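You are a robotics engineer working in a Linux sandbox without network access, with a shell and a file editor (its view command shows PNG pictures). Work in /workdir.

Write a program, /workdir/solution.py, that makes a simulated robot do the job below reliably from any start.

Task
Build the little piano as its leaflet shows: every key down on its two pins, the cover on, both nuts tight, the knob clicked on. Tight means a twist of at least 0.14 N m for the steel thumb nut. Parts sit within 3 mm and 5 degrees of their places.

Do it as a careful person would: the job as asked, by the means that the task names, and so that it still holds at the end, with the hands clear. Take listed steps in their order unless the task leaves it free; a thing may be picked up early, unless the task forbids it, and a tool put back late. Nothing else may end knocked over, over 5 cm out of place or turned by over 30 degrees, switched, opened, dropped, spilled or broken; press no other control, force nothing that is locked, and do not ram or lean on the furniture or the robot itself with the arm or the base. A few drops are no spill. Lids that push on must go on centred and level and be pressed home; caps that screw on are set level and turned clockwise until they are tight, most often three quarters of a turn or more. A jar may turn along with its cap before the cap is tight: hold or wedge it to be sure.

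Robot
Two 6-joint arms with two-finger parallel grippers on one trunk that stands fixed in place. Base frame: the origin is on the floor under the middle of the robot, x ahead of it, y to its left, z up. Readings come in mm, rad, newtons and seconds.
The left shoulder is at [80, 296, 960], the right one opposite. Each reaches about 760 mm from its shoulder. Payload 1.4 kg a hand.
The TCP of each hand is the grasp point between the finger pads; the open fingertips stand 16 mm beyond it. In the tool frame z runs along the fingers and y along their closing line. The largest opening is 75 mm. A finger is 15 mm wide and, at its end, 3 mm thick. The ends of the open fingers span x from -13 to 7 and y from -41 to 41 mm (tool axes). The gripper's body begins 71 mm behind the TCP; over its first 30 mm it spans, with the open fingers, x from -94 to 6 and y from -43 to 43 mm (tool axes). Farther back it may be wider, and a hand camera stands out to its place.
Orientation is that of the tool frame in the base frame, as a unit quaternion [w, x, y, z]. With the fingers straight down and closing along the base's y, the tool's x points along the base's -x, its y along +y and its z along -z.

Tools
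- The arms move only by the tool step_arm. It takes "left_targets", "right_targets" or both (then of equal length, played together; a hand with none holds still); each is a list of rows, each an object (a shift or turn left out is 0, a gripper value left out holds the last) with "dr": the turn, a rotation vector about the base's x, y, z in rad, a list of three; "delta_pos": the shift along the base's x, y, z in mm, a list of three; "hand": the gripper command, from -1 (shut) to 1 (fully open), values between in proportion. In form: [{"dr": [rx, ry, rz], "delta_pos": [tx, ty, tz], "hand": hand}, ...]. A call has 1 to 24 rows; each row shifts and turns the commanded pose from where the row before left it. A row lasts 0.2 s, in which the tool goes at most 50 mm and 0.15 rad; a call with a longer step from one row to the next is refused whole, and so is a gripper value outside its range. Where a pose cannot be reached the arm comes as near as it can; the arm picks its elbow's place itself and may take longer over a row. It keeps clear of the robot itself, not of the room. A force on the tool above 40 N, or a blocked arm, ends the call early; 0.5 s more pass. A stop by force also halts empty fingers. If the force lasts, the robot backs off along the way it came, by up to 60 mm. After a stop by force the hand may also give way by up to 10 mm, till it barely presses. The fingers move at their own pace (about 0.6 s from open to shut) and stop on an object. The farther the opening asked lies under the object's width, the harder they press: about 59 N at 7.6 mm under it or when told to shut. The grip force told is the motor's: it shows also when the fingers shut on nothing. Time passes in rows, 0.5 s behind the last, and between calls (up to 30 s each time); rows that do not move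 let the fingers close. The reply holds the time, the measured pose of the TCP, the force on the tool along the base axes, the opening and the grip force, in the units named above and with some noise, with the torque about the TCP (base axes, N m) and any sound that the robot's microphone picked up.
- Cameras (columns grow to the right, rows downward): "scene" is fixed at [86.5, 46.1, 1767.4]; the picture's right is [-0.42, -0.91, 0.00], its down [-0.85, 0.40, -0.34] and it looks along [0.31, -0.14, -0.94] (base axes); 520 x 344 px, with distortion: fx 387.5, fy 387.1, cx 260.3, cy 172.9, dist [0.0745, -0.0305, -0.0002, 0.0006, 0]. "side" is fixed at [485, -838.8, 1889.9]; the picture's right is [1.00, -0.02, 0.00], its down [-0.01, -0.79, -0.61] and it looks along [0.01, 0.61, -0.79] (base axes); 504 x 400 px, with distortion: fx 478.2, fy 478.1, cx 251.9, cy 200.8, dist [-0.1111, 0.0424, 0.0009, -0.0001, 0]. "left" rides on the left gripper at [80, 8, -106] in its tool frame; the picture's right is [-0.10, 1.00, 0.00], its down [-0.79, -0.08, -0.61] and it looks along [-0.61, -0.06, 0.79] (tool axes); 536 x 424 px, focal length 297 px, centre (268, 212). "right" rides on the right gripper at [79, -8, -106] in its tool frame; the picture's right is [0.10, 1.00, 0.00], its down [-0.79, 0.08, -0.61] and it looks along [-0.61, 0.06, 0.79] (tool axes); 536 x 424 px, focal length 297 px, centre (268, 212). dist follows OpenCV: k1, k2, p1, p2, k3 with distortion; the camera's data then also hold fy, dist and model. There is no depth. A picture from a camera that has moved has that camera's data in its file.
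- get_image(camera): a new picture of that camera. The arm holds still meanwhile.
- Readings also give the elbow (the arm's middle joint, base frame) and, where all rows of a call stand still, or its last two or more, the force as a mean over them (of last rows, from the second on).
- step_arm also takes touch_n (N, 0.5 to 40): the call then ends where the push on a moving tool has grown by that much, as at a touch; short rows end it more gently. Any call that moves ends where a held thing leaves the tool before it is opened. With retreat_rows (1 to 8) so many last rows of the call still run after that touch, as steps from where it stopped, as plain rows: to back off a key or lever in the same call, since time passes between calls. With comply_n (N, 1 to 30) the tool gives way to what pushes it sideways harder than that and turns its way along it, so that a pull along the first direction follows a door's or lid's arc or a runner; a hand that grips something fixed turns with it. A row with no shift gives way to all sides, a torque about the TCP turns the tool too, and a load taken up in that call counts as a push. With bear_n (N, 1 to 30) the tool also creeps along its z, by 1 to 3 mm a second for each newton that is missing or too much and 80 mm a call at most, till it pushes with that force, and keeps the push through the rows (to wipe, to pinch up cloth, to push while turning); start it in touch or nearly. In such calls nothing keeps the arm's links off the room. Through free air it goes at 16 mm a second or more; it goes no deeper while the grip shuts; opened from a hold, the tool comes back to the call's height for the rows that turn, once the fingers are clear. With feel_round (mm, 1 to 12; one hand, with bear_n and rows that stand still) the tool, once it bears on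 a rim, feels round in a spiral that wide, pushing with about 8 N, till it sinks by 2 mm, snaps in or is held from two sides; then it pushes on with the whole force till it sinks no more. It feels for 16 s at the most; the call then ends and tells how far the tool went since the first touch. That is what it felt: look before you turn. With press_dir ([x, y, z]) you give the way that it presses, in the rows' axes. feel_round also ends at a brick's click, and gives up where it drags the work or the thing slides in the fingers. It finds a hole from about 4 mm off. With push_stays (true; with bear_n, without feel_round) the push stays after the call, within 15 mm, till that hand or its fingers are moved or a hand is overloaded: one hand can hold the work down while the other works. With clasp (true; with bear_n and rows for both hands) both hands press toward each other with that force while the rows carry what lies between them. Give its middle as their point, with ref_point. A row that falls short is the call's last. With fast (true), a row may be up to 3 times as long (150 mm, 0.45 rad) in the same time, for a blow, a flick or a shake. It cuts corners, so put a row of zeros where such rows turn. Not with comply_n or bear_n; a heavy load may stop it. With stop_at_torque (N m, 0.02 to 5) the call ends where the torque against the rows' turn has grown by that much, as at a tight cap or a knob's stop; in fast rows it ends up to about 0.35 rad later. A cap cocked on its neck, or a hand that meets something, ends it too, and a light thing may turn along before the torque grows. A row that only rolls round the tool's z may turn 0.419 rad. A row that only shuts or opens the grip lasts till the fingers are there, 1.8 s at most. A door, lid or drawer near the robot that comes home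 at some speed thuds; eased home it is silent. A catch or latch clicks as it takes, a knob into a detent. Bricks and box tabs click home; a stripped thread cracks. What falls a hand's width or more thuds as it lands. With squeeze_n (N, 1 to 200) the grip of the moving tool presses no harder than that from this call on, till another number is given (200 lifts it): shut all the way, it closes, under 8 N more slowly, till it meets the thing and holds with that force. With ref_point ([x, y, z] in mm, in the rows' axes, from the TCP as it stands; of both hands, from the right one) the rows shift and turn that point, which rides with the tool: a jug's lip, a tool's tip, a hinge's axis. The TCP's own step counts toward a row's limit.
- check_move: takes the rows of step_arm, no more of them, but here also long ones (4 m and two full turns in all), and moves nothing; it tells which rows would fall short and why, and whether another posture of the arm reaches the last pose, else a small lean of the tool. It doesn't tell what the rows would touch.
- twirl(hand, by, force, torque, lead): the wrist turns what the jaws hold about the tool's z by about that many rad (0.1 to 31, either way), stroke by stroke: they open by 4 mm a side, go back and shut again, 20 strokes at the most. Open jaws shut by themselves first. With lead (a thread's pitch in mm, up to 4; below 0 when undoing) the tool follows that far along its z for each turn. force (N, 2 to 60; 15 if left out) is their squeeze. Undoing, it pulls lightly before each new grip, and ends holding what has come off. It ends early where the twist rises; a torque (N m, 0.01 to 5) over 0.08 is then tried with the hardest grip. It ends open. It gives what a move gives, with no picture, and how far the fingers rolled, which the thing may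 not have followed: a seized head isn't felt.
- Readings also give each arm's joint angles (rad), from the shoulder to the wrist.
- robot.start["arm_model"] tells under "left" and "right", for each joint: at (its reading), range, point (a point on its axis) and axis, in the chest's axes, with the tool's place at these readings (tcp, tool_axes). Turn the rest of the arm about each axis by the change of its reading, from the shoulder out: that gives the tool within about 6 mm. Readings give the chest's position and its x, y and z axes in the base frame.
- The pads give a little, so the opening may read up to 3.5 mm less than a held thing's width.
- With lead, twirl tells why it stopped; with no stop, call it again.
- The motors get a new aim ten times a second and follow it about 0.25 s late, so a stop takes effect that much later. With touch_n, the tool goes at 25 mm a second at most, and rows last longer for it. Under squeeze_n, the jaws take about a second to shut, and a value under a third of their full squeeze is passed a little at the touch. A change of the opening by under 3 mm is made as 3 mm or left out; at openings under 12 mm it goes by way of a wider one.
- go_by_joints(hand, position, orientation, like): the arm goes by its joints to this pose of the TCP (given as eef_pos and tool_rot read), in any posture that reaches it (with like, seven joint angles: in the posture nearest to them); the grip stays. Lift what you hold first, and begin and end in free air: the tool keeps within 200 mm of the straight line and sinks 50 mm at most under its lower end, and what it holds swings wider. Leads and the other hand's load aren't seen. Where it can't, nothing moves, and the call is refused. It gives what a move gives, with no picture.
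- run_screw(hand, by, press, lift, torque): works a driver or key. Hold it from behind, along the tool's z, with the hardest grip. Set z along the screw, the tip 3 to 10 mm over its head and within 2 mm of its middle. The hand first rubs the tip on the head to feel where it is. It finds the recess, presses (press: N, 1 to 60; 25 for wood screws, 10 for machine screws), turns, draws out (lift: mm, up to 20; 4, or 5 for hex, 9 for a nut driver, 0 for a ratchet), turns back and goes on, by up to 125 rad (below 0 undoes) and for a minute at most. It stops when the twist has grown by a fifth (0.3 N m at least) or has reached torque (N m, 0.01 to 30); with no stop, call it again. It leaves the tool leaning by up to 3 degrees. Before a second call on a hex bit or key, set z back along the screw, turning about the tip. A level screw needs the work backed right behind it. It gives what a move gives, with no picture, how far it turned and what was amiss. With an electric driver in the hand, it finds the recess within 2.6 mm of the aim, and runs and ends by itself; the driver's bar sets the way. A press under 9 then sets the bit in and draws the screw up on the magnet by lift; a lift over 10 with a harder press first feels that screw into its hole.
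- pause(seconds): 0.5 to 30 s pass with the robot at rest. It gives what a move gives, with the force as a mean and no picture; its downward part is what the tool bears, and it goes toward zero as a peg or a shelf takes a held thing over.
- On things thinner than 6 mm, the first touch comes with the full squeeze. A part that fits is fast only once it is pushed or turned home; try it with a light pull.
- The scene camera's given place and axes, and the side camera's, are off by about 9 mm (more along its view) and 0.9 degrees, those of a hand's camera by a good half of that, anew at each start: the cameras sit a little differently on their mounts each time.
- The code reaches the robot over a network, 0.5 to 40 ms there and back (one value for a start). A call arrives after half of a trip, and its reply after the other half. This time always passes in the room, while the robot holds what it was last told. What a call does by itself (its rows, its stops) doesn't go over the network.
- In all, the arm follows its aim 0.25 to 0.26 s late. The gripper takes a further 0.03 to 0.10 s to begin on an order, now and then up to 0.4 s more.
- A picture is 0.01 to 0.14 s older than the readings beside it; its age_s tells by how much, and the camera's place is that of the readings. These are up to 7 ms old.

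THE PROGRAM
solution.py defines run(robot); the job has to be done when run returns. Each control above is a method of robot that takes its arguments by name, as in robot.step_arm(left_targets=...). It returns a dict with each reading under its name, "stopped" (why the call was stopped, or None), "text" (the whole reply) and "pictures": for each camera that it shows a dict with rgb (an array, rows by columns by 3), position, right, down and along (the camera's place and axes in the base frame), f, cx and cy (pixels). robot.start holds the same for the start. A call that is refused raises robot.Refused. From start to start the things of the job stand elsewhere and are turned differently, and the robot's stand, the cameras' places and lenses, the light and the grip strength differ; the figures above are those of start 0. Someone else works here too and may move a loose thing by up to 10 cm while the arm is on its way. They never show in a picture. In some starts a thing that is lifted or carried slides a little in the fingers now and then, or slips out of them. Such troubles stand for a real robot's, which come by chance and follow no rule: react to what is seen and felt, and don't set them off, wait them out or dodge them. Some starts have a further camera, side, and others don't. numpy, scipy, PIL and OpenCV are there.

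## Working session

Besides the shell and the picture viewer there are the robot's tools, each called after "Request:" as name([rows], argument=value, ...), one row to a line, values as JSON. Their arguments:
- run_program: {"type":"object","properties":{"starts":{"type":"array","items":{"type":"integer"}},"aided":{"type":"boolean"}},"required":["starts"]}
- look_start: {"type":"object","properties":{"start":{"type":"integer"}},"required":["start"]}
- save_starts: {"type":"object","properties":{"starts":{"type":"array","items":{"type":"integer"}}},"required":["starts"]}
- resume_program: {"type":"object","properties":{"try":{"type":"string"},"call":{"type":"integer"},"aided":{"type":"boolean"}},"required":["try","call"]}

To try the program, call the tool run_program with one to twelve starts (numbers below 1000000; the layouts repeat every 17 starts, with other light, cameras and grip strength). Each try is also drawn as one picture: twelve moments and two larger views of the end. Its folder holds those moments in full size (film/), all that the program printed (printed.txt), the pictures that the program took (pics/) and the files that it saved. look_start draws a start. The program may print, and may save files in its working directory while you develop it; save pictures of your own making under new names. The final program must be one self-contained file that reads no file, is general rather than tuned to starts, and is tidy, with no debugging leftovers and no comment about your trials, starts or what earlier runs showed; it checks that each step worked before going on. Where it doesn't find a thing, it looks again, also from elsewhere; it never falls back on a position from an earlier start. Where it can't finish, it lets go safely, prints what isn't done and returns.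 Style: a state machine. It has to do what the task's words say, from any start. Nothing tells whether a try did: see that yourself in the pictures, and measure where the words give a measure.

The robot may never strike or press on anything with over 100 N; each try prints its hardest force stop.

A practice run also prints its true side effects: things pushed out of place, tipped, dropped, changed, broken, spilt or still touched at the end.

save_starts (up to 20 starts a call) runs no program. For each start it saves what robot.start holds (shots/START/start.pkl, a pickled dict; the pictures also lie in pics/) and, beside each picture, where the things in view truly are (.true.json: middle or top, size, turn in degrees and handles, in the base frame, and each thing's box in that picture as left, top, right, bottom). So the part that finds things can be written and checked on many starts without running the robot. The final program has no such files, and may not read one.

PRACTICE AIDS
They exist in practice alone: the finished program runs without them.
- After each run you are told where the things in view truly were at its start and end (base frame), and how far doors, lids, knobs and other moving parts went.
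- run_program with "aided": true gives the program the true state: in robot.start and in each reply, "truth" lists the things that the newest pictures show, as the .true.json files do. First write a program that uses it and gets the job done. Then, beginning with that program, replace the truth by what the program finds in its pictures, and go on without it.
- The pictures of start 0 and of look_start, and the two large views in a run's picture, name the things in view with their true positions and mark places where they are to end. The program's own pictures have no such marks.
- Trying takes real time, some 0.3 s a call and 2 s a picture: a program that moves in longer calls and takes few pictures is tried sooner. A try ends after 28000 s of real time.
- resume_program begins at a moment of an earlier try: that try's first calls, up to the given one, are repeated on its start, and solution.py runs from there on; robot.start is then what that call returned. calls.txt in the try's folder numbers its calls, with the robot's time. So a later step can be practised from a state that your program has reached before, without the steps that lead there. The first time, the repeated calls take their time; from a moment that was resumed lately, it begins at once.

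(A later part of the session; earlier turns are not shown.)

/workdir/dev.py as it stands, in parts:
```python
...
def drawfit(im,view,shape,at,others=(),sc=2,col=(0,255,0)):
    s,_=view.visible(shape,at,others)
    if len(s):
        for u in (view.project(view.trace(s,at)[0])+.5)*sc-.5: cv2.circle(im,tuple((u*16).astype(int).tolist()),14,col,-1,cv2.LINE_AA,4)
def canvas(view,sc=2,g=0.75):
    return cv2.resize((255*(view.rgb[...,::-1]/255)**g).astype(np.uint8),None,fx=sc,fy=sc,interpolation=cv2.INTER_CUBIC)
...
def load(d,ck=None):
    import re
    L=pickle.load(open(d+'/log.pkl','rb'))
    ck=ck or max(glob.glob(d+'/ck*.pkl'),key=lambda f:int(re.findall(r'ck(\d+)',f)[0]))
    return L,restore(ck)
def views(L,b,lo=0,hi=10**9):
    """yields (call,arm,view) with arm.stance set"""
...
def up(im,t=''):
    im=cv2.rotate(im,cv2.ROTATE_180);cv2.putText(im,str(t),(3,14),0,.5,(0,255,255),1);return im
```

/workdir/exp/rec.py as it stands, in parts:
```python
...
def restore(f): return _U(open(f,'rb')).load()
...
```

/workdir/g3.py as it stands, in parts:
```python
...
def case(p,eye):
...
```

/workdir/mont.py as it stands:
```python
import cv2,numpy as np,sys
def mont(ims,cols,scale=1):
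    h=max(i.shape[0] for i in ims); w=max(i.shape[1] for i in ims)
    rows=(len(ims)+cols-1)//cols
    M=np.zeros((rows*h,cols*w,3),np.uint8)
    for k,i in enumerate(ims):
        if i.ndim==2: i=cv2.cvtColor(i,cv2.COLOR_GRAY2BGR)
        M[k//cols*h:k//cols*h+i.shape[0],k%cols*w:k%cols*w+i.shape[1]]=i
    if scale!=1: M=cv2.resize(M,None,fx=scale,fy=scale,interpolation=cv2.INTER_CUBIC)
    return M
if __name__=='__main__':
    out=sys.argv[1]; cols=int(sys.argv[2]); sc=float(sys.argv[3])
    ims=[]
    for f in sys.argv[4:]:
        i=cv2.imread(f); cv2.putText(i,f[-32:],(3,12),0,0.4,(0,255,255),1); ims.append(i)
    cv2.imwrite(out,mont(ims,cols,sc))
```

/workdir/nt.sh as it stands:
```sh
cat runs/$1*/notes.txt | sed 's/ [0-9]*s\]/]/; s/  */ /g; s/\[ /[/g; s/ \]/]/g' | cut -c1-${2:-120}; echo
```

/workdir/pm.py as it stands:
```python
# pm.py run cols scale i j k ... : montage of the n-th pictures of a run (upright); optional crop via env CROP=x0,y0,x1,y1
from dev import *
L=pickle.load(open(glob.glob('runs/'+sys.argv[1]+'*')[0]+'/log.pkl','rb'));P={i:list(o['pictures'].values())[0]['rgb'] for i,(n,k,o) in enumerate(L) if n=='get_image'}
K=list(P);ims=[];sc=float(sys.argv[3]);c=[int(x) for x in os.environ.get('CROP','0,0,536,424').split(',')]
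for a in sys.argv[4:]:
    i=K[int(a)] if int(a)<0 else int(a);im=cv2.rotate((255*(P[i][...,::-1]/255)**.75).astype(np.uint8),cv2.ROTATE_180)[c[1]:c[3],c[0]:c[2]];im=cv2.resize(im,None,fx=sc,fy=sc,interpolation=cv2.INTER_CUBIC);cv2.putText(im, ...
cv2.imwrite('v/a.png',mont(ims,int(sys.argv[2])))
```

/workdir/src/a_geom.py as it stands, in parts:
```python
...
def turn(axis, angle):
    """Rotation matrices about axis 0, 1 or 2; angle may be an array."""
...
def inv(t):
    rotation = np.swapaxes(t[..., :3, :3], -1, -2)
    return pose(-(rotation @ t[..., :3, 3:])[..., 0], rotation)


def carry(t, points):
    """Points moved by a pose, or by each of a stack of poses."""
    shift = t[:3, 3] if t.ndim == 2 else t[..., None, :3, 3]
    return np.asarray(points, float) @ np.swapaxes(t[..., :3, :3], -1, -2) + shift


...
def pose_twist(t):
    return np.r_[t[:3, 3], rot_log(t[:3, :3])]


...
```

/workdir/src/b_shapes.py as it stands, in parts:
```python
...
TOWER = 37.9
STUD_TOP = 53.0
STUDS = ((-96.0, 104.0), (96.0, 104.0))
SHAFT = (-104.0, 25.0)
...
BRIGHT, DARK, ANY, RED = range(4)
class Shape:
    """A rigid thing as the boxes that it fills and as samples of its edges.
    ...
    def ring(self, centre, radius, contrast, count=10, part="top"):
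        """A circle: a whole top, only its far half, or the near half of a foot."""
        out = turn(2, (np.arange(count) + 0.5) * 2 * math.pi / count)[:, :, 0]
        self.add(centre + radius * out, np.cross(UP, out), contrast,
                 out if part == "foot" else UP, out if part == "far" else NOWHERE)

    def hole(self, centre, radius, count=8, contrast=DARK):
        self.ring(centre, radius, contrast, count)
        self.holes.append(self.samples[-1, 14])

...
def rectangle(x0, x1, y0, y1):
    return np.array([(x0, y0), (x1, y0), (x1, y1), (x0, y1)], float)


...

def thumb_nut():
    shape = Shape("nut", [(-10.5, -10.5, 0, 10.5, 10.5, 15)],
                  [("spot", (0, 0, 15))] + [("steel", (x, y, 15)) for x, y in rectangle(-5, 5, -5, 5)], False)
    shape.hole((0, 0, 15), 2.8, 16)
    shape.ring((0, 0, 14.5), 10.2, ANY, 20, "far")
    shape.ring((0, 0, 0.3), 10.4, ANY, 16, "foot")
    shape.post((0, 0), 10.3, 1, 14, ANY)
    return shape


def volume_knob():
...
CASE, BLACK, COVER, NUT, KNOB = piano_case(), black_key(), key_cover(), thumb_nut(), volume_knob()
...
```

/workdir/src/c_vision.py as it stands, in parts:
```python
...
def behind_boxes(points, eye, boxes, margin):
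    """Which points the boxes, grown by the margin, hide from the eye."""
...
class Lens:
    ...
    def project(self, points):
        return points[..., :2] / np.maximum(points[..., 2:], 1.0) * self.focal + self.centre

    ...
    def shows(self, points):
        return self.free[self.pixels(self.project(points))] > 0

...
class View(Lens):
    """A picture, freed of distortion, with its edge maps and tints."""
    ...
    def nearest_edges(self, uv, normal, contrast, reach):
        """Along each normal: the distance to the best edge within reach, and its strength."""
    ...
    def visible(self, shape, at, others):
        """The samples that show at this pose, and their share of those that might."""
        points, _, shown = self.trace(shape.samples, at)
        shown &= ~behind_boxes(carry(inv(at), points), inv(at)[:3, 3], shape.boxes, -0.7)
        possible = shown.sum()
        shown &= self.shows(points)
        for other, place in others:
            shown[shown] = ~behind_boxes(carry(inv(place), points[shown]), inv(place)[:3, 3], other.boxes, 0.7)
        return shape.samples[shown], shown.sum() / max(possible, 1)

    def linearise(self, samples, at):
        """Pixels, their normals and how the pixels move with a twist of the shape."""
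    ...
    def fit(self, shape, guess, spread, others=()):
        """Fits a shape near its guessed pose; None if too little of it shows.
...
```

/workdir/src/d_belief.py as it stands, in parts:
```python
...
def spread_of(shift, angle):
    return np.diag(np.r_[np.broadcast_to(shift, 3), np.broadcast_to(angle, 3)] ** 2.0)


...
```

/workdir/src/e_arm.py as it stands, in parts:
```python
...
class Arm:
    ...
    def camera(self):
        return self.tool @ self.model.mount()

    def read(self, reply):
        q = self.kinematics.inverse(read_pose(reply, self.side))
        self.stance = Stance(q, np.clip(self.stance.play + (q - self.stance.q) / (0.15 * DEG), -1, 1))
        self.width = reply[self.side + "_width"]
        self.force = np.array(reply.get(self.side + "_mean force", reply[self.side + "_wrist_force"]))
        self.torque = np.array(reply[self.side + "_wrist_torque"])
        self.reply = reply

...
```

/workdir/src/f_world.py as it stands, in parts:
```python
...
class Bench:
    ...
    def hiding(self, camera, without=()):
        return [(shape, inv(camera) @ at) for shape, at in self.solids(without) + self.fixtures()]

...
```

Request:
resume_program(try="018_start19", call=175)

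```text
start 19: the program ran to its end; ended at 910 s after 319 calls; force stops 0; side effects: none; picture: runs/019_start19/film.png
truly, at the start (base frame, mm): red piano case middle [463.0, -182.0, 766.0], turned -83.0 degrees; white piano key middle [241.0, -312.0, 746.0], turned -90.0 degrees; white piano key middle [281.0, -156.0, 746.0], turned -87.0 degrees; white piano key middle [266.0, -545.0, 746.0], turned 7.0 degrees; white piano key middle [284.0, -48.0, 746.0], turned -103.0 degrees; white piano key middle [231.0, -264.0, 746.0], turned -80.0 degrees; white piano key middle [351.0, -406.0, 746.0], turned 168.0 degrees; white piano key middle [264.0, -105.0, 746.0], turned -83.0 degrees; white piano key middle [259.0, -203.0, 746.0], turned -87.0 degrees; black piano key middle [171.0, -150.0, 750.0], turned 3.0 degrees; black piano key middle [616.0, -10.0, 750.0], turned 121.0 degrees; black piano key middle [403.0, 15.0, 750.0], turned -168.0 degrees; black piano key middle [375.0, 122.0, 750.0], turned -66.0 degrees; black piano key middle [292.0, 4.0, 750.0], turned -93.0 degrees; grey key cover middle [501.0, -443.0, 747.0], turned -81.0 degrees; steel thumb nut middle [197.0, -513.0, 747.0], turned 158.0 degrees
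truly, at the end (base frame, mm): red piano case middle [460.0, -181.0, 766.0], turned -84.0 degrees; white piano key middle [241.0, -312.0, 746.0], turned -90.0 degrees; white piano key middle [281.0, -156.0, 746.0], turned -87.0 degrees; white piano key middle [266.0, -545.0, 746.0], turned 7.0 degrees; white piano key middle [284.0, -48.0, 746.0], turned -103.0 degrees; white piano key middle [231.0, -264.0, 746.0], turned -80.0 degrees; white piano key middle [351.0, -406.0, 746.0], turned 168.0 degrees; white piano key middle [264.0, -105.0, 746.0], turned -83.0 degrees; white piano key middle [259.0, -203.0, 746.0], turned -87.0 degrees; black piano key middle [171.0, -150.0, 750.0], turned 3.0 degrees; black piano key middle [616.0, -10.0, 750.0], turned 121.0 degrees; black piano key middle [400.0, 35.0, 750.0], turned -167.0 degrees; black piano key middle [375.0, 122.0, 750.0], turned -66.0 degrees; black piano key middle [292.0, 4.0, 750.0], turned -93.0 degrees; grey key cover middle [503.0, -183.0, 774.0], turned -83.0 degrees; steel thumb nut middle [398.0, -44.0, 750.0], turned 118.0 degrees
[494 674s] END count 17 troubles 0
```

```bash
cd /workdir; bash nt.sh 019 110 | grep -v held | sed 's/\[\]//' | awk 'NR<34 || !/ s[0-9] /' | head -90
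```

```text
[175] resumed /workdir/runs/018_start19/ck175_410.60.pkl
[175] range [115. 80. 5.]
[176] squeezed [-0. -0.3 29.7] J6 73 lag 0.1 lead [0. -0. -7.] Tz -0.03 Fz 3.62 w 19.9 
[177] s0 [0.5 -1.2 29.2] J6 56 lag -0.4 lead [-0. 1. -6.] Tz 0.0 Fz 0.8 w 19.9 
[178] s0 [-0.4 -1.3 29.4] J6 38 lag -0.3 lead [0. 1. -6.] Tz -0.02 Fz 2.6 w 19.9 
[179] s0 [-1.4 -1.3 29.5] J6 19 lag -0.1 lead [0. -0. -6.] Tz 0.03 Fz 3.3 w 19.9 
[180] s0 [-1.8 -1.2 29.2] J6 6 lag -0.7 lead [0. -1. -6.] Tz 0.0 Fz 0.4 w 19.9 
[181] relaxed [-1.9 -0.5 29.6] J6 6 lag 0.1 lead [-0. -1. -0.] Tz -0.02 Fz 1.7 w 19.9 
[183] nut (array([0.4, -0.3, -0.9, 0. , 0. , -0.]), np.float64(0.22)) case [456.4 -180.4] -83.3
[185] back [1. -2.4 15.7] J6 110 lag 0.3 lead [2. 0. 4.] Tz -0.03 Fz -0.1 w 36.0 
[186] gripped [0.4 -1.7 16.5] J6 110 lag 0.1 lead [1. -0. 4.] Tz -0.04 Fz -0.22 w 5.2 
[187] s1 [0.4 -1. 16.4] J6 91 lag -0.5 lead [1. -1. -1.] Tz 0.02 Fz 0.1 w 5.2 
[188] s1 [-1.2 -1.2 16.2] J6 71 lag -0.7 lead [0. -1. -1.] Tz 0.04 Fz -0.8 w 5.2 
[189] s1 [-2.1 -0.2 16.6] J6 52 lag -0.6 lead [-1. -1. -2.] Tz 0.05 Fz 1.6 w 5.2 
[190] s1 [-2.8 -0.9 15.9] J6 33 lag -0.6 lead [-0. -2. -1.] Tz 0.05 Fz 0.1 w 5.2 
[191] s1 [-1.4 0.4 16.2] J6 15 lag -0.7 lead [-2. -1. -2.] Tz 0.02 Fz -0.5 w 5.2 
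[192] s1 [-1.6 0.5 16.3] J6 6 lag -0.8 lead [-2. -1. -1.] Tz 0.06 Fz 0.0 w 5.2 
[193] relaxed [-1.5 0.5 16.5] J6 6 lag -0.0 lead [0. 0. -0.] Tz 0.01 Fz 0.4 w 5.2 
[195] nut (array([0.3, -0.3, 4.3, 0. , 0. , -0.]), np.float64(0.15)) case [456.4 -180.4] -83.3
[197] back [1.1 -1.7 15.9] J6 110 lag 0.1 lead [1. -0. 4.] Tz 0.0 Fz -0.28 w 36.4 
[198] gripped [0.4 -1.6 18.1] J6 110 lag 0.0 lead [1. -1. 2.] Tz -0.02 Fz -0.19 w 5.2 
[199] s2 [0.1 -1.1 17.9] J6 91 lag -0.5 lead [1. -1. -1.] Tz 0.02 Fz -0.2 w 5.2 
[200] s2 [-2. -1.2 17.8] J6 71 lag -0.5 lead [0. -1. -1.] Tz 0.04 Fz 0.7 w 5.2 
[201] s2 [-2.1 -0.8 17.7] J6 52 lag -0.8 lead [-0. -1. -1.] Tz 0.08 Fz -0.1 w 5.2 
[202] s2 [-2.5 0.4 18.1] J6 33 lag -0.5 lead [-2. -1. -2.] Tz 0.06 Fz 0.5 w 5.2 
[203] s2 [-1.2 0.5 17.9] J6 15 lag -0.9 lead [-2. -1. -1.] Tz 0.05 Fz -0.4 w 5.2 
[204] s2 [-1.3 0.4 17.7] J6 6 lag -0.7 lead [-2. -0. -1.] Tz 0.01 Fz -0.3 w 5.2 
[205] relaxed [-1.2 1.2 17.9] J6 6 lag -0.1 lead [-1. -0. -0.] Tz 0.01 Fz -0.1 w 5.2 
[207] nut (array([0.4, -0.2, 4.1, 0. , 0. , -0.]), np.float64(0.16)) case [456.4 -180.4] -83.3
[209] back [1.3 -2.1 16.2] J6 110 lag 0.3 lead [1. 0. 4.] Tz 0.01 Fz -0.48 w 36.4 
[210] gripped [0.8 -1.4 16.4] J6 110 lag 0.0 lead [1. -0. 4.] Tz 0.01 Fz -0.27 w 5.2 
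[211] s3 [0.9 -0.9 16.2] J6 91 lag -0.6 lead [1. -0. -1.] Tz 0.04 Fz -0.4 w 5.2 
[212] s3 [-1.2 -1. 16.4] J6 71 lag -0.6 lead [0. -1. -1.] Tz 0.02 Fz -0.4 w 5.2 
[217] relaxed [-1.1 1.5 16.7] J6 6 lag -0.1 lead [-1. -0. -1.] Tz -0.07 Fz 0.0 w 5.2 
[219] nut (array([-0.6, -0.9, -1.2, 0. , -0. , -0.]), np.float64(0.19)) case [456.4 -180.4] -83.4
[221] back [1.8 -2. 17.2] J6 110 lag 0.3 lead [1. 1. 3.] Tz -0.04 Fz -0.45 w 36.4 
[222] gripped [1. -1.7 17.5] J6 111 lag -0.1 lead [1. -0. 3.] Tz 0.03 Fz -0.27 w 5.2 
[229] relaxed [-1.1 0.4 17.3] J6 6 lag -0.1 lead [-0. -0. -0.] Tz -0.02 Fz 0.5 w 5.2 
[231] nut (array([0. , -0.3, 3.7, 0. , 0. , 0.]), np.float64(0.15)) case [456.4 -180.4] -83.4
[233] back [0.3 -2.1 15.8] J6 110 lag 0.3 lead [1. 0. 4.] Tz -0.01 Fz -0.28 w 36.4 
[234] gripped [-0. -1.6 16.5] J6 111 lag -0.1 lead [1. -0. 4.] Tz -0.02 Fz -0.6 w 5.2 
[241] relaxed [-1.6 0.8 16.2] J6 6 lag -0.2 lead [-0. -0. -0.] Tz 0.0 Fz 1.3 w 5.2 
[243] nut (array([-0. , -0.4, 3.8, 0. , 0. , -0.]), np.float64(0.14)) case [456.4 -180.4] -83.4
[245] back [1.8 -1.9 16.7] J6 111 lag -0.1 lead [1. 1. 3.] Tz -0.01 Fz -0.18 w 36.4 
[246] gripped [0.8 -1.5 16.4] J6 110 lag 0.0 lead [1. -0. 4.] Tz 0.02 Fz -0.02 w 5.2 
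[253] relaxed [0.4 0.4 16.2] J6 6 lag -0.0 lead [-0. -0. -0.] Tz 0.04 Fz 1.3 w 5.2 
[255] nut (array([-0.3, -0.9, -1.4, 0. , -0. , -0.]), np.float64(0.21)) case [456.5 -180.5] -83.4
[257] back [1.2 -1.6 15.9] J6 110 lag 0.4 lead [1. 0. 4.] Tz 0.01 Fz -0.4 w 36.4 
[258] gripped [0.5 -1.8 16.2] J6 111 lag -0.1 lead [1. -1. 4.] Tz 0.0 Fz -0.15 w 5.2 
[262] measure None
[263] == ck 263 CHOOSE 15
[263] MOUNT nut [408. -406.] 0 R at [0. 0. 17.] yaw -17 tilt 0 
[281] grasp w 19.9 off [1.5 -0.6 0.5]
[295] height [2.3 -1.8 20.8 9.3 -2.5 -176.9] [1.1 0.5 -7.6]
[295] range [115. 80. -115.]
[296] squeezed [-6. 0.3 29.3] J6 73 lag 0.1 lead [1. 1. -7.] Tz 0.01 Fz 2.74 w 19.9 
[307] relaxed [1. -1.6 22.9] J6 -109 lag -0.0 lead [0. 0. -0.] Tz 0.01 Fz 1.6 w 19.9 
[309] nut (array([-0.9, -0.9, 7. , 0. , -0. , 0.]), np.float64(0.6)) case [456.3 -180.9] -83.5
[312] back [0.1 -3.2 16.5] J6 110 lag 0.5 lead [2. -1. 3.] Tz -0.01 Fz -0.3 w 36.0 
[313] gripped [0.2 -2.5 17.5] J6 110 lag 0.2 lead [1. -1. 2.] Tz -0.02 Fz -0.09 w 20.3 
[326] relaxed [1.3 -2.3 16.4] J6 -109 lag -0.1 lead [0. 1. -0.] Tz 0.01 Fz 1.5 w 19.9 
[328] nut (array([-0.9, -1. , 6.5, 0. , -0. , -0.]), np.float64(0.64)) case [456.3 -180.9] -83.4
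[331] back [0.3 -4.5 16.] J6 110 lag 0.2 lead [3. -0. 4.] Tz -0.03 Fz -0.38 w 36.0 
[332] gripped [-0. -3.2 16.4] J6 110 lag -0.2 lead [2. -0. 4.] Tz 0.01 Fz -0.21 w 20.3 
[345] relaxed [1.4 -2.6 15.] J6 -108 lag -0.1 lead [0. 0. 0.] Tz 0.0 Fz -0.8 w 19.9 
[347] nut (array([-0.9, -1.3, 6. , 0. , -0. , 0.]), np.float64(0.53)) case [456.3 -180.8] -83.4
[350] back [0.7 -3.4 16.3] J6 110 lag -0.0 lead [2. -0. 4.] Tz -0.01 Fz -0.34 w 36.0 
[351] gripped [0.6 -3.3 16.7] J6 110 lag -0.1 lead [2. -0. 3.] Tz -0.03 Fz -0.4 w 20.3 
[364] relaxed [1.6 -2.2 15.7] J6 -109 lag -0.1 lead [0. 1. -0.] Tz -0.02 Fz 0.2 w 19.9 
[366] nut (array([-1. , -1.1, 5.5, 0. , -0. , 0.]), np.float64(0.52)) case [456.3 -180.8] -83.4
[369] back [0.6 -3.5 16.7] J6 110 lag 0.1 lead [2. -0. 3.] Tz 0.01 Fz -0.76 w 36.0 
[370] gripped [0.7 -3.5 17.5] J6 110 lag -0.0 lead [2. 0. 3.] Tz 0.0 Fz 0.1 w 19.9 
[383] relaxed [2.2 -2.4 17.3] J6 -109 lag -0.1 lead [0. 1. 0.] Tz 0.03 Fz 0.5 w 19.6 
[385] nut (array([-0.7, -1.3, 4.8, 0. , 0. , -0.]), np.float64(0.59)) case [456.3 -180.8] -83.4
[388] back [-0.1 -4.2 17.] J6 110 lag 0.3 lead [3. -1. 3.] Tz -0.01 Fz -0.2 w 35.7 
[389] gripped [-0.2 -3.6 16.7] J6 110 lag -0.1 lead [3. -0. 3.] Tz -0.03 Fz -0.49 w 20.3 
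[402] relaxed [2.1 -2.1 16.6] J6 -109 lag -0.0 lead [-0. 1. -0.] Tz 0.03 Fz 0.7 w 19.9 
[404] nut (array([-0.2, -0.8, 3.5, -0. , 0. , -0.]), np.float64(0.58)) case [456.3 -180.7] -83.4
[407] back [0.8 -3.6 16.4] J6 110 lag 0.1 lead [3. 0. 4.] Tz -0.01 Fz -0.68 w 36.0 
[408] gripped [0.8 -3.6 16.6] J6 110 lag -0.2 lead [3. 0. 3.] Tz -0.02 Fz -0.15 w 19.9 
[421] relaxed [0.9 -2.3 15.8] J6 -109 lag -0.1 lead [0. 1. -0.] Tz -0.02 Fz 0.9 w 19.6 
[423] nut (array([-0.6, -0.6, 3.2, -0. , -0. , 0.]), np.float64(0.41)) case [456.3 -180.7] -83.4
[426] back [0.8 -3.7 16.9] J6 110 lag 0.1 lead [3. 0. 3.] Tz -0.02 Fz -0.53 w 35.7 
[427] gripped [-0.3 -3.5 16.5] J6 110 lag 0.1 lead [2. -1. 4.] Tz 0.04 Fz -0.11 w 19.9 
[431] measure [0.8 -1.3 3.2 0. 0. 0.]
[432] == ck 432 CHOOSE 16
[432] MOUNT knob [453. 100.] 0 L at [-2. 1. 18.] yaw -27 tilt 15 
[453] grasp w 20.3 off [-0.4 -0.8 0.4]
[475] height [0.4 0.2 0.8 0.1 -0.3 62.5] [-0.4 1.3 -3.9]
[476] == ck 476 END 16
```

```bash
cd /workdir && bash nt.sh 019 110 | sed 's/\[\]//' | awk -F'[][]' '($2>=281 && $2<=306) || $2>=476' | cut -c1-100;  CROP=140,150,400,400 python pm.py 019 4 1.25 8 111 113 120 134 248 314 318
```

```text
[281] grasp w 19.9 off [1.5 -0.6 0.5]
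[283] held [0.5 -0.3 0.1 0. 0. 0.] 19.9 1
[286] held [0. 0. 0. 0. 0. 0.] 19.9 3
[288] held [-0.1 0.1 0.1 0. 0. -0.] 19.9 2
[295] held [0. 0. 0. 0. 0. 0.] 19.9 2
[295] height [2.3 -1.8 20.8 9.3 -2.5 -176.9] [1.1 0.5 -7.6]
[295] range [115. 80. -115.]
[296] squeezed [-6. 0.3 29.3] J6 73 lag 0.1 lead [1. 1. -7.] Tz 0.01 Fz 2.74 w 19.9 
[297] s0 [-2.9 0.5 29.3] J6 56 lag -0.4 lead [-1. -2. -6.] Tz 0.02 Fz 2.1 w 19.9 
[298] s0 [-1.8 1.8 29.9] J6 37 lag -0.3 lead [-2. -1. -7.] Tz -0.02 Fz 2.0 w 19.9 
[299] s0 [-0.7 -0.6 24.2] J6 19 lag -0.4 lead [-0. 0. -0.] Tz 0.1 Fz 0.5 w 19.9 
[300] s0 [0.2 0. 23.8] J6 1 lag -0.5 lead [-1. 1. -6.] Tz 0.03 Fz -1.5 w 19.9 
[301] s0 [-1.3 -0.2 23.4] J6 -17 lag -0.4 lead [-1. -0. -6.] Tz 0.06 Fz 1.7 w 19.9 
[302] s0 [0.2 -0.2 23.2] J6 -35 lag -0.8 lead [-1. 1. -6.] Tz 0.02 Fz 3.2 w 19.9 
[303] s0 [0.8 -0.4 23.6] J6 -54 lag -0.6 lead [-1. 2. -6.] Tz 0.0 Fz 2.4 w 19.9 
[304] s0 [-0.4 -1. 23.1] J6 -73 lag -0.7 lead [-0. 1. -5.] Tz 0.05 Fz 3.5 w 19.9 
[305] s0 [0.8 -1.3 22.5] J6 -93 lag -0.9 lead [0. 2. -6.] Tz 0.0 Fz 4.1 w 19.9 
[306] s0 [1. -1.7 22.4] J6 -109 lag -0.5 lead [0. -0. -6.] Tz 0.07 Fz 4.5 w 19.9 
[476] == ck 476 END 16
[477] push [0.8 0.4 -0.] [-1. 2. -13.] [1. -0. 6.] 
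[478] push [1. 0.6 -0.6] [-1. 2. -23.] [-0. 0. 10.] 
[479] push [0.8 0.3 -1.3] [-1. 2. -32.] [0. -0. 13.] 
[480] push [1.1 0.6 -2.1] [-1. 2. -41.] [-0. -0. 15.] 
[481] push [0.8 0.3 -3.7] [-0. 2. -50.] [-1. 2. 18.] ['heard: snap']
[482] push [0.9 0.5 -4.4] [-1. 2. -59.] [-3. 3. 20.] 
[483] push [0.9 0.5 -5.] [-0. 2. -68.] [-7. 7. 22.] 
[484] push [1.2 0.6 -5.6] [-1. 2. -78.] [-8. 9. 25.] 
[485] push [1.2 0.8 -6.3] [-1. 2. -87.] [-9. 9. 28.] 
[486] push [1.2 0.6 -8.] [-0. 2. -95.] [-9. 10. 31.] 
[487] stopped: step_arm stopped in row 3 (left hand): the arm was blocked; the commanded pose is now
[487] push [-1.2 -1.1 -1.9] [0. 0. 0.] [-10. 11. 33.] ['stops so far: 1', 'stopped in row 3 (left ha
[489] held [0. 0. 0. 0. 0. 0.] 20.3 1
[489] height [1.1 0.6 -1. 0.6 -2.3 62.4] [-0.2 0.3 0.4]
[493] measure [0. 0.3 -0.5 -0. 0. -0.]
[494] == ck 494 CHOOSE 17
[494] END count 17 troubles 0
```

```bash
cd /workdir
cat > u4.py <<'EOF'
from dev import *
def post(c,r,z0,z1):
    s=Shape('p',[(c[0]-1,c[1]-1,z0,c[0]+1,c[1]+1,z0+1)]);s.post(c,r,z0,z1,ANY);s.ring((*c,z0-2),r,ANY,14,'foot');return s
acc={};ims=[]
for d in glob.glob('runs/018*')+glob.glob('runs/015*'):
    L=pickle.load(open(d+'/log.pkl','rb'));cks=sorted(glob.glob(d+'/ck*.pkl'),key=lambda f:int(f.split('ck')[1].split('_')[0]))
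    if not cks: continue
    m=restore(cks[0]);b=m.bench
    for i,a,v in views(L,b,0,60):
        f=v.fit(CASE,inv(a.camera)@b.case.pose,spread_of(1.5,.006))
        if not f or f.support<.6 or f.seen<.5: continue
        for name,c,r,z0,z1 in (('L',STUDS[0],2.5,TOWER+2,STUD_TOP-2),('R',STUDS[1],2.5,TOWER+2,STUD_TOP-2)):
            p=carry(f.pose,(*c,45));s=post(c,r,z0,z1)
            if np.linalg.norm(p)>210 or not v.shows(p[None])[0]: continue
            g=v.fit(s,f.pose,spread_of((1.5,1.5,.01),1e-5))
            if g and g.support>.5:
                o=pose_twist(inv(f.pose)@g.pose)[:2];I=(g.root.T@g.root)[:2,:2];acc.setdefault(name,[]).append((o,I))
                if len(ims)<12 and np.linalg.norm(p)<175:
                    im=canvas(v,6);s2=post(c,r,z0,z1);s2.ring((*c,STUD_TOP),1.5,ANY,10);drawfit(im,v,s2,g.pose,(),6);u=(v.project(p)+.5)*6;ims.append(up(cv2.getRectSubPix(im,(200,260),(float(u[0]),float(u[1]))),name))
for k,v in acc.items():
    I=sum(i for o,i in v);print(k,len(v),np.linalg.solve(I,sum(i@o for o,i in v)),np.median([o for o,i in v],0),np.std([o for o,i in v],0))
cv2.imwrite('v/a.png',mont(ims,6))
EOF
python u4.py
```

```text
R 1 [ 0.33 -1.3 ] [ 0.33 -1.3 ] [0. 0.]Traceback (most recent call last):
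  File "/workdir/u4.py", line 22, in <module>
    cv2.imwrite('v/a.png',mont(ims,6))
                          ~~~~^^^^^^^
  File "/workdir/mont.py", line 3, in mont
    h=max(i.shape[0] for i in ims); w=max(i.shape[1] for i in ims)
ValueError: max() iterable argument is empty
```

View /workdir/v/a.png

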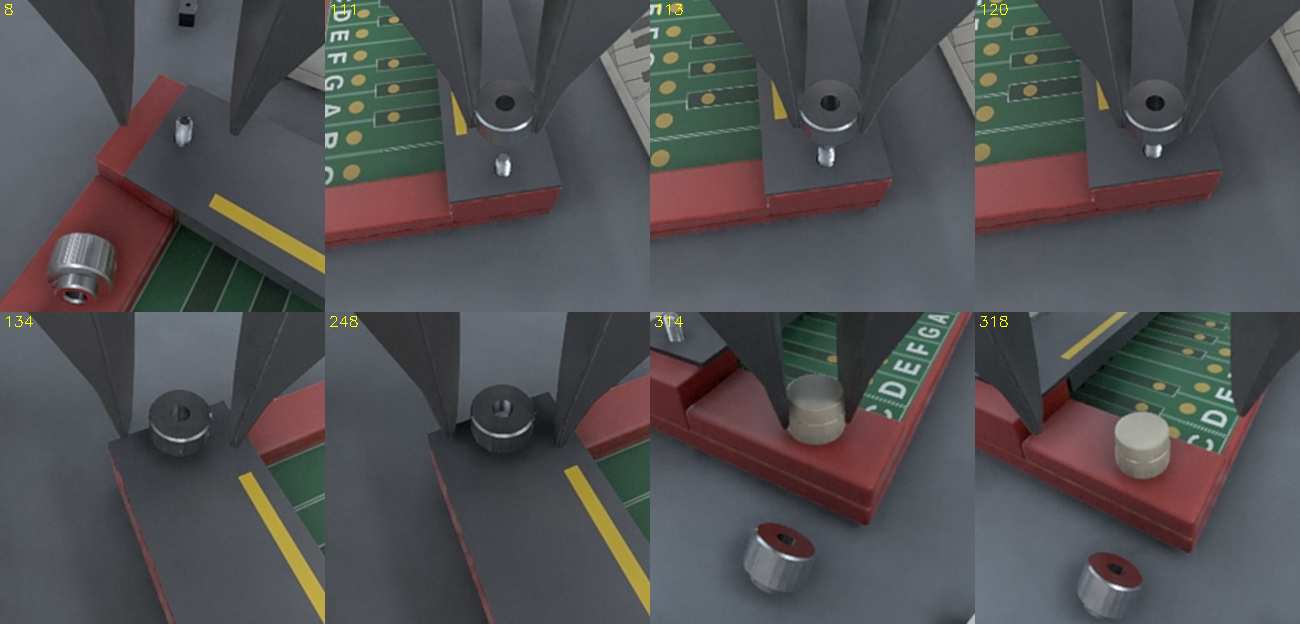

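```bash
cd /workdir && cat > u4.py <<'EOF'
from dev import *
def post(c,r,z0,z1):
    s=Shape('p',[(c[0]-1,c[1]-1,z0,c[0]+1,c[1]+1,z0+1)]);s.post(c,r,z0,z1,BRIGHT);s.post(c,r,z0+1,z1-1,BRIGHT);return s
acc={};ims=[]
for d,lo,hi in (('018_start19',0,290),('018_start13',0,340),('018_start2',0,160),('015_start1',0,800),('015_start0',0,500)):
    d='runs/'+d;L=pickle.load(open(d+'/log.pkl','rb'));cks=sorted(glob.glob(d+'/ck*.pkl'),key=lambda f:int(f.split('ck')[1].split('_')[0]))
    m=restore(cks[-1]);b=m.bench
    for i,a,v in views(L,b,lo,hi):
        if min(np.linalg.norm(carry(b.case.pose,(*c,45))-a.camera[:3,3]) for c in STUDS)>200: continue
        f=v.fit(CASE,inv(a.camera)@b.case.pose,spread_of(1.5,.006),b.hiding(a.camera,[b.case]) if '015' in d else ())
        if not f or f.support<.55 or f.seen<.2: continue
        for name,c,r,z0,z1 in (('L',STUDS[0],2.5,TOWER+4,STUD_TOP-2),('R',STUDS[1],2.5,TOWER+4,STUD_TOP-2)):
            p=carry(f.pose,(*c,45));s=post(c,r,z0,z1)
            if np.linalg.norm(p)>200 or not v.shows(p[None])[0]: continue
            g=v.fit(s,f.pose,spread_of((1.5,1.5,.01),1e-5))
            if g and g.support>.4:
                o=pose_twist(inv(f.pose)@g.pose)[:2];I=(g.root.T@g.root)[:2,:2];acc.setdefault(name,[]).append((o,I))
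                if sum(k==name for k,_ in ims)<6 and np.linalg.norm(p)<180:
                    c2=(c[0],103);im=canvas(v,6);s2=post(c2,r,z0,z1);s2.ring((*c2,STUD_TOP),1.5,ANY,10);s2.ring((*c2,TOWER),2.5,ANY,14,'foot');drawfit(im,v,s2,f.pose,(),6);u=(v.project(p)+.5)*6;ims.append((name,up(cv2.getRectSubPix(im,(200,260),(float(u[0]),float(u[1]))),name)))
for k,v in acc.items():
    I=sum(i for o,i in v);print(k,len(v),np.linalg.solve(I,sum(i@o for o,i in v)),np.median([o for o,i in v],0),np.std([o for o,i in v],0),np.linalg.eigvalsh(I))
cv2.imwrite('v/a.png',mont([i for _,i in ims],6))
EOF
python u4.py
```

```text
L 29 [-0.71 -0.72] [-0.23 -0.16] [1.17 0.64] [ 783.71 2047.41]
R 14 [-0.52 -0.82] [-0.41  0.18] [0.82 0.75] [ 304.08 1343.99]
```

View /workdir/v/a.png

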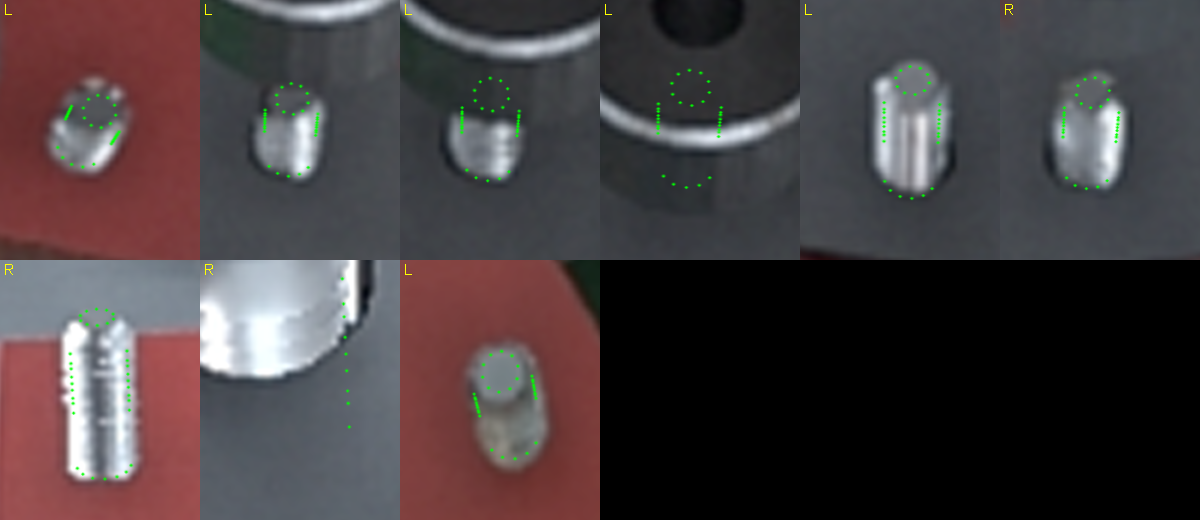

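```bash
cd /workdir && sed -i "s/STUDS\[0\],2.5/STUDS[0],3.0/; s/STUDS\[1\],2.5/STUDS[1],3.0/; s/g.support>.4/g.support>.6/" u4.py && python u4.py; cat > u5.py <<'EOF'
from dev import *
# collect nut views: (view, pose in camera, kind)
out=[]
for d in ('018_start19','018_start13','018_start2','015_start1','015_start0','015_start5','018_start11'):
    d='runs/'+d;L=pickle.load(open(d+'/log.pkl','rb'));cks=sorted(glob.glob(d+'/ck*.pkl'),key=lambda f:int(f.split('ck')[1].split('_')[0]))
    n0=int(cks[0].split('ck')[1].split('_')[0]);b=restore(cks[0]).bench;n=0
    for i,a,v in views(L,b,40,400):
        for t in b.parts:
            if t.shape is NUT and np.linalg.norm(t.middle-a.camera[:3,3])<230 and v.visible(NUT,inv(a.camera)@t.pose,())[1]>.85:
                f=v.fit(NUT,inv(a.camera)@t.pose,spread_of((2,2,.3),.003))
                if f and f.holes>.5 and n<9: out.append((d[-7:]+f' {i}',v.rgb.astype(np.uint8),f.pose,f.support));n+=1
pickle.dump(out,open('nutviews.pkl','wb'));print(len(out))
ims=[]
for name,rgb,at,s in out[:32]:
    v=View(dict(rgb=rgb,f=297.15,cx=268,cy=212));im=canvas(v,4);drawfit(im,v,NUT,at,(),4);u=(v.project(carry(at,(0,0,8)))+.5)*4;ims.append(up(cv2.getRectSubPix(im,(160,200),(float(u[0]),float(u[1]))),f'{name[5:]} {s:.2f}'))
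cv2.imwrite('v/a.png',mont(ims,8))
EOF
python u5.py
```

```text
L 28 [ 0.13 -0.62] [ 0.06 -0.81] [0.29 0.7 ] [ 873.86 2239.56]
R 10 [-0.07 -1.08] [-0.08 -0.63] [0.31 0.39] [289.02 901.53]
19
```

View /workdir/v/a.png

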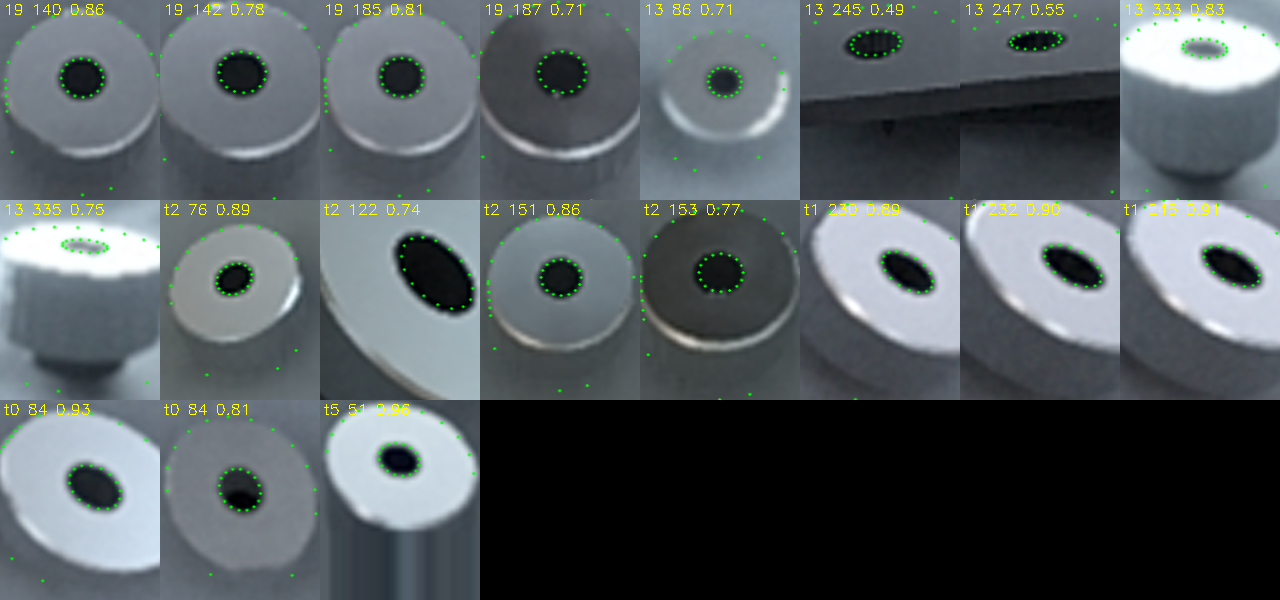

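```bash
cd /workdir && cat > u6.py <<'EOF'
from dev import *
V=[(View(dict(rgb=rgb,f=297.15,cx=268,cy=212)),at) for k,(n,rgb,at,s) in enumerate(pickle.load(open('nutviews.pkl','rb'))) if k not in (5,6,18)]
def one(build):
    s=Shape('n',[(-7,-7,4,7,7,15)],(),False);build(s);R=[]
    for v,at in V:
        sm,_=v.visible(s,at,())
        if len(sm)<3: continue
        uv,n,_,sc=v.linearise(sm,at);g,st=v.nearest_edges(uv,n,sm[:,13].astype(int),2.0);R.append((st/(1+(g/1.)**4)).mean())
    return round(float(np.mean(R)),2) if R else None
print('foot z',[(z,one(lambda s:s.ring((0,0,z),10.3,ANY,20,'foot'))) for z in np.arange(0,7,.75)])
print('top r',[(r,one(lambda s:s.ring((0,0,15),r,ANY,20))) for r in np.arange(9,10.9,.25)])
print('far r',[(r,one(lambda s:s.ring((0,0,14.5),r,ANY,20,'far'))) for r in np.arange(9.5,10.9,.25)])
print('near r',[(r,one(lambda s:s.ring((0,0,14.5),r,ANY,20,'foot'))) for r in np.arange(9.,11.2,.25)])
print('post',[(r,one(lambda s:s.post((0,0),r,4.5,14,ANY))) for r in np.arange(9.5,10.9,.25)])
print('hole',[(r,one(lambda s:s.hole((0,0,15),r,16))) for r in np.arange(2.4,3.3,.15)])
print('collar',[(r,one(lambda s:s.ring((0,0,0),r,ANY,20,'foot'))) for r in np.arange(4,8,.5)])
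EOF
python u6.py | sed 's/np.float64//g; s/(\([0-9.]\{1,4\}\)[0-9]*)/\1/g'
```

```text
foot z [(0.0, 0.19), (0.75, 0.18), (1.5, 0.21), (2.25, 0.25), (3.0, 0.25), (3.75, 0.34), (4.5, 0.35), (5.25, 0.18), (6.0, 0.13), (6.75, 0.11)]
top r [(9.0, 0.18), (9.25, 0.29), (9.5, 0.46), (9.75, 0.64), (10.0, 0.72), (10.2, 0.72), (10.5, 0.66), (10.7, 0.56)]
far r [(9.5, 0.29), (9.75, 0.51), (10.0, 0.73), (10.2, 0.82), (10.5, 0.75), (10.7, 0.59)]
near r [(9.0, 0.27), (9.25, 0.39), (9.5, 0.51), (9.75, 0.57), (10.0, 0.62), (10.2, 0.73), (10.5, 0.83), (10.7, 0.82), (11.0, 0.68)]
post [(9.5, 0.36), (9.75, 0.49), (10.0, 0.62), (10.2, 0.72), (10.5, 0.69), (10.7, 0.55)]
hole [(2.4, 0.52), (2.55, 0.68), (2.69, 0.82), (2.84, 0.9), (2.99, 0.94), (3.14, 0.93)]
collar [(4.0, 0.2), (4.5, 0.14), (5.0, 0.31), (5.5, 0.33), (6.0, 0.35), (6.5, 0.29), (7.0, 0.18), (7.5, 0.12)]
```

```bash
cd /workdir && cat > sub.py <<'EOF'
def sub(f,a,b,n=1):
    f='/workdir/src/'+f if not f.startswith(('/','exp')) else f
    s=open(f).read();assert s.count(a)>=1,(f,a);open(f,'w').write(s.replace(a,b) if n==0 else s.replace(a,b,n))
def subdef(f,name,new,indent='    '):
    """replace a whole def"""
    import re
    f='/workdir/src/'+f;L=open(f).read().split('\n');i=[k for k,l in enumerate(L) if l.startswith(f'{indent}def {name}(')];assert len(i)==1,(name,i);i=i[0];j=i+1
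    while j<len(L) and (not L[j].strip() or L[j].startswith(indent+' ')): j+=1
    while not L[j-1].strip(): j-=1
    if L[i-1].strip().startswith('@'): i-=1
    L[i:j]=new.strip('\n').split('\n') if new else []
    s='\n'.join(L)
    if not new: s=s.replace('\n\n\n'+indent+'def','\n\n'+indent+'def') if indent else s.replace('\n\n\n\n\n','\n\n\n')
    open(f,'w').write(s)
EOF
python - <<'EOF'
from sub import *
subdef('b_shapes.py','thumb_nut','''
def thumb_nut():
    shape = Shape("nut", [(-10.5, -10.5, 0, 10.5, 10.5, 15)],
                  [("spot", (0, 0, 15))] + [("steel", (x, y, 15)) for x, y in rectangle(-5, 5, -5, 5)], False)
    shape.hole((0, 0, 15), 2.95, 16)
    shape.ring((0, 0, 14.5), 10.25, ANY, 24, "far")
    shape.ring((0, 0, 14.2), 10.35, ANY, 24, "foot")
    shape.post((0, 0), 10.3, 4.5, 14, ANY)
    return shape
''','')
sub('b_shapes.py','STUDS = ((-96.0, 104.0), (96.0, 104.0))','STUDS = ((-96.0, 103.0), (96.0, 103.0))')
sub('c_vision.py','''        shown &= ~behind_boxes(carry(inv(at), points), inv(at)[:3, 3], shape.boxes, -0.7)
''','''        if shape.turns:
            shown &= ~behind_boxes(carry(inv(at), points), inv(at)[:3, 3], shape.boxes, -0.7)
''')
EOF
bash nt.sh 018_start16 | head -5; bash nt.sh 018_start11 100| grep -v held | sed -n '4,30p';  python - <<'EOF'
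import pickle
for s in (16,11):
    L=pickle.load(open(f'/workdir/runs/018_start{s}/log.pkl','rb'));print([i for i,(n,k,o) in enumerate(L) if n=='get_image'][-22:])
EOF
python pm.py 018_start16 5 0.48 -14 -13 -12 -11 -10 -9 -8 -7 -6 -5 -4 -3 -2 -1
```

```text
[42] calibrated False left [0. -1.6 1.6 -0.4 -0.2 -1.1]
[42] TROUBLE ORIENT 13 the left hand's camera does not show the case
[42] END count 13 troubles 1

[94] == ck 94 CHOOSE 13
[94] FERRY black key [355. 264.] -48 L at [-0. -40. 20.] yaw 90 tilt 12 [468. 267.]
[108] grasp w 9.4 off [-0.2 0.6 0.2]
[131] laid
[132] == ck 132 CHOOSE 13
[132] MOVE_CASE [493. 104.] -44 to [393. 204.] -44 L at [-104. 86. 43.] yaw 90 tilt 12
[148] grasp w 36.5 off [-0.2 -0.4 -0.2]
[159] case [394. 203.] -44
[160] == ck 160 CHOOSE 13
[160] FETCH cover [741. -53.] -63 L at [-86. -7. 24.] yaw 129 tilt 52 [-75. 27. 0.]
[188] pulled [735. -25.] -55
[189] == ck 189 CHOOSE 13
[189] FETCH cover [735. -25.] -55 L at [-85. -5. 25.] yaw 122 tilt 44 [-75. 27. 0.]
[191] TROUBLE FETCH 13 the cover does not lie as planned
[192] == ck 192 CHOOSE 13
[192] FETCH cover [730. -37.] -55 L at [-85. -5. 25.] yaw 121 tilt 44 [-75. 27. 0.]
[222] pulled [728. -12.] -49
[223] == ck 223 CHOOSE 13
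[223] FETCH cover [728. -12.] -49 L at [-82. -8. 27.] yaw 26 tilt 52 [-75. 27. 0.]
[226] TROUBLE FETCH 13 the cover does not lie as planned
[227] == ck 227 CHOOSE 13
[227] FETCH cover [725. -24.] -49 L at [-82. -8. 27.] yaw 25 tilt 52 [-75. 27. 0.]
[257] pulled [731. -5.] -49
[258] == ck 258 CHOOSE 13
[258] FETCH cover [731. -5.] -49 L at [-82. -8. 27.] yaw 27 tilt 52 [-75. 27. 0.]
[260] TROUBLE FETCH 13 the cover does not lie as planned
[261] == ck 261 CHOOSE 13
[4, 7, 10, 13, 16, 18, 20, 22, 25, 28, 31, 34, 36, 39, 42]
[137, 159, 163, 165, 188, 191, 194, 196, 222, 226, 229, 231, 257, 260, 263, 265, 285, 288, 291, 293, 315, 318]
```

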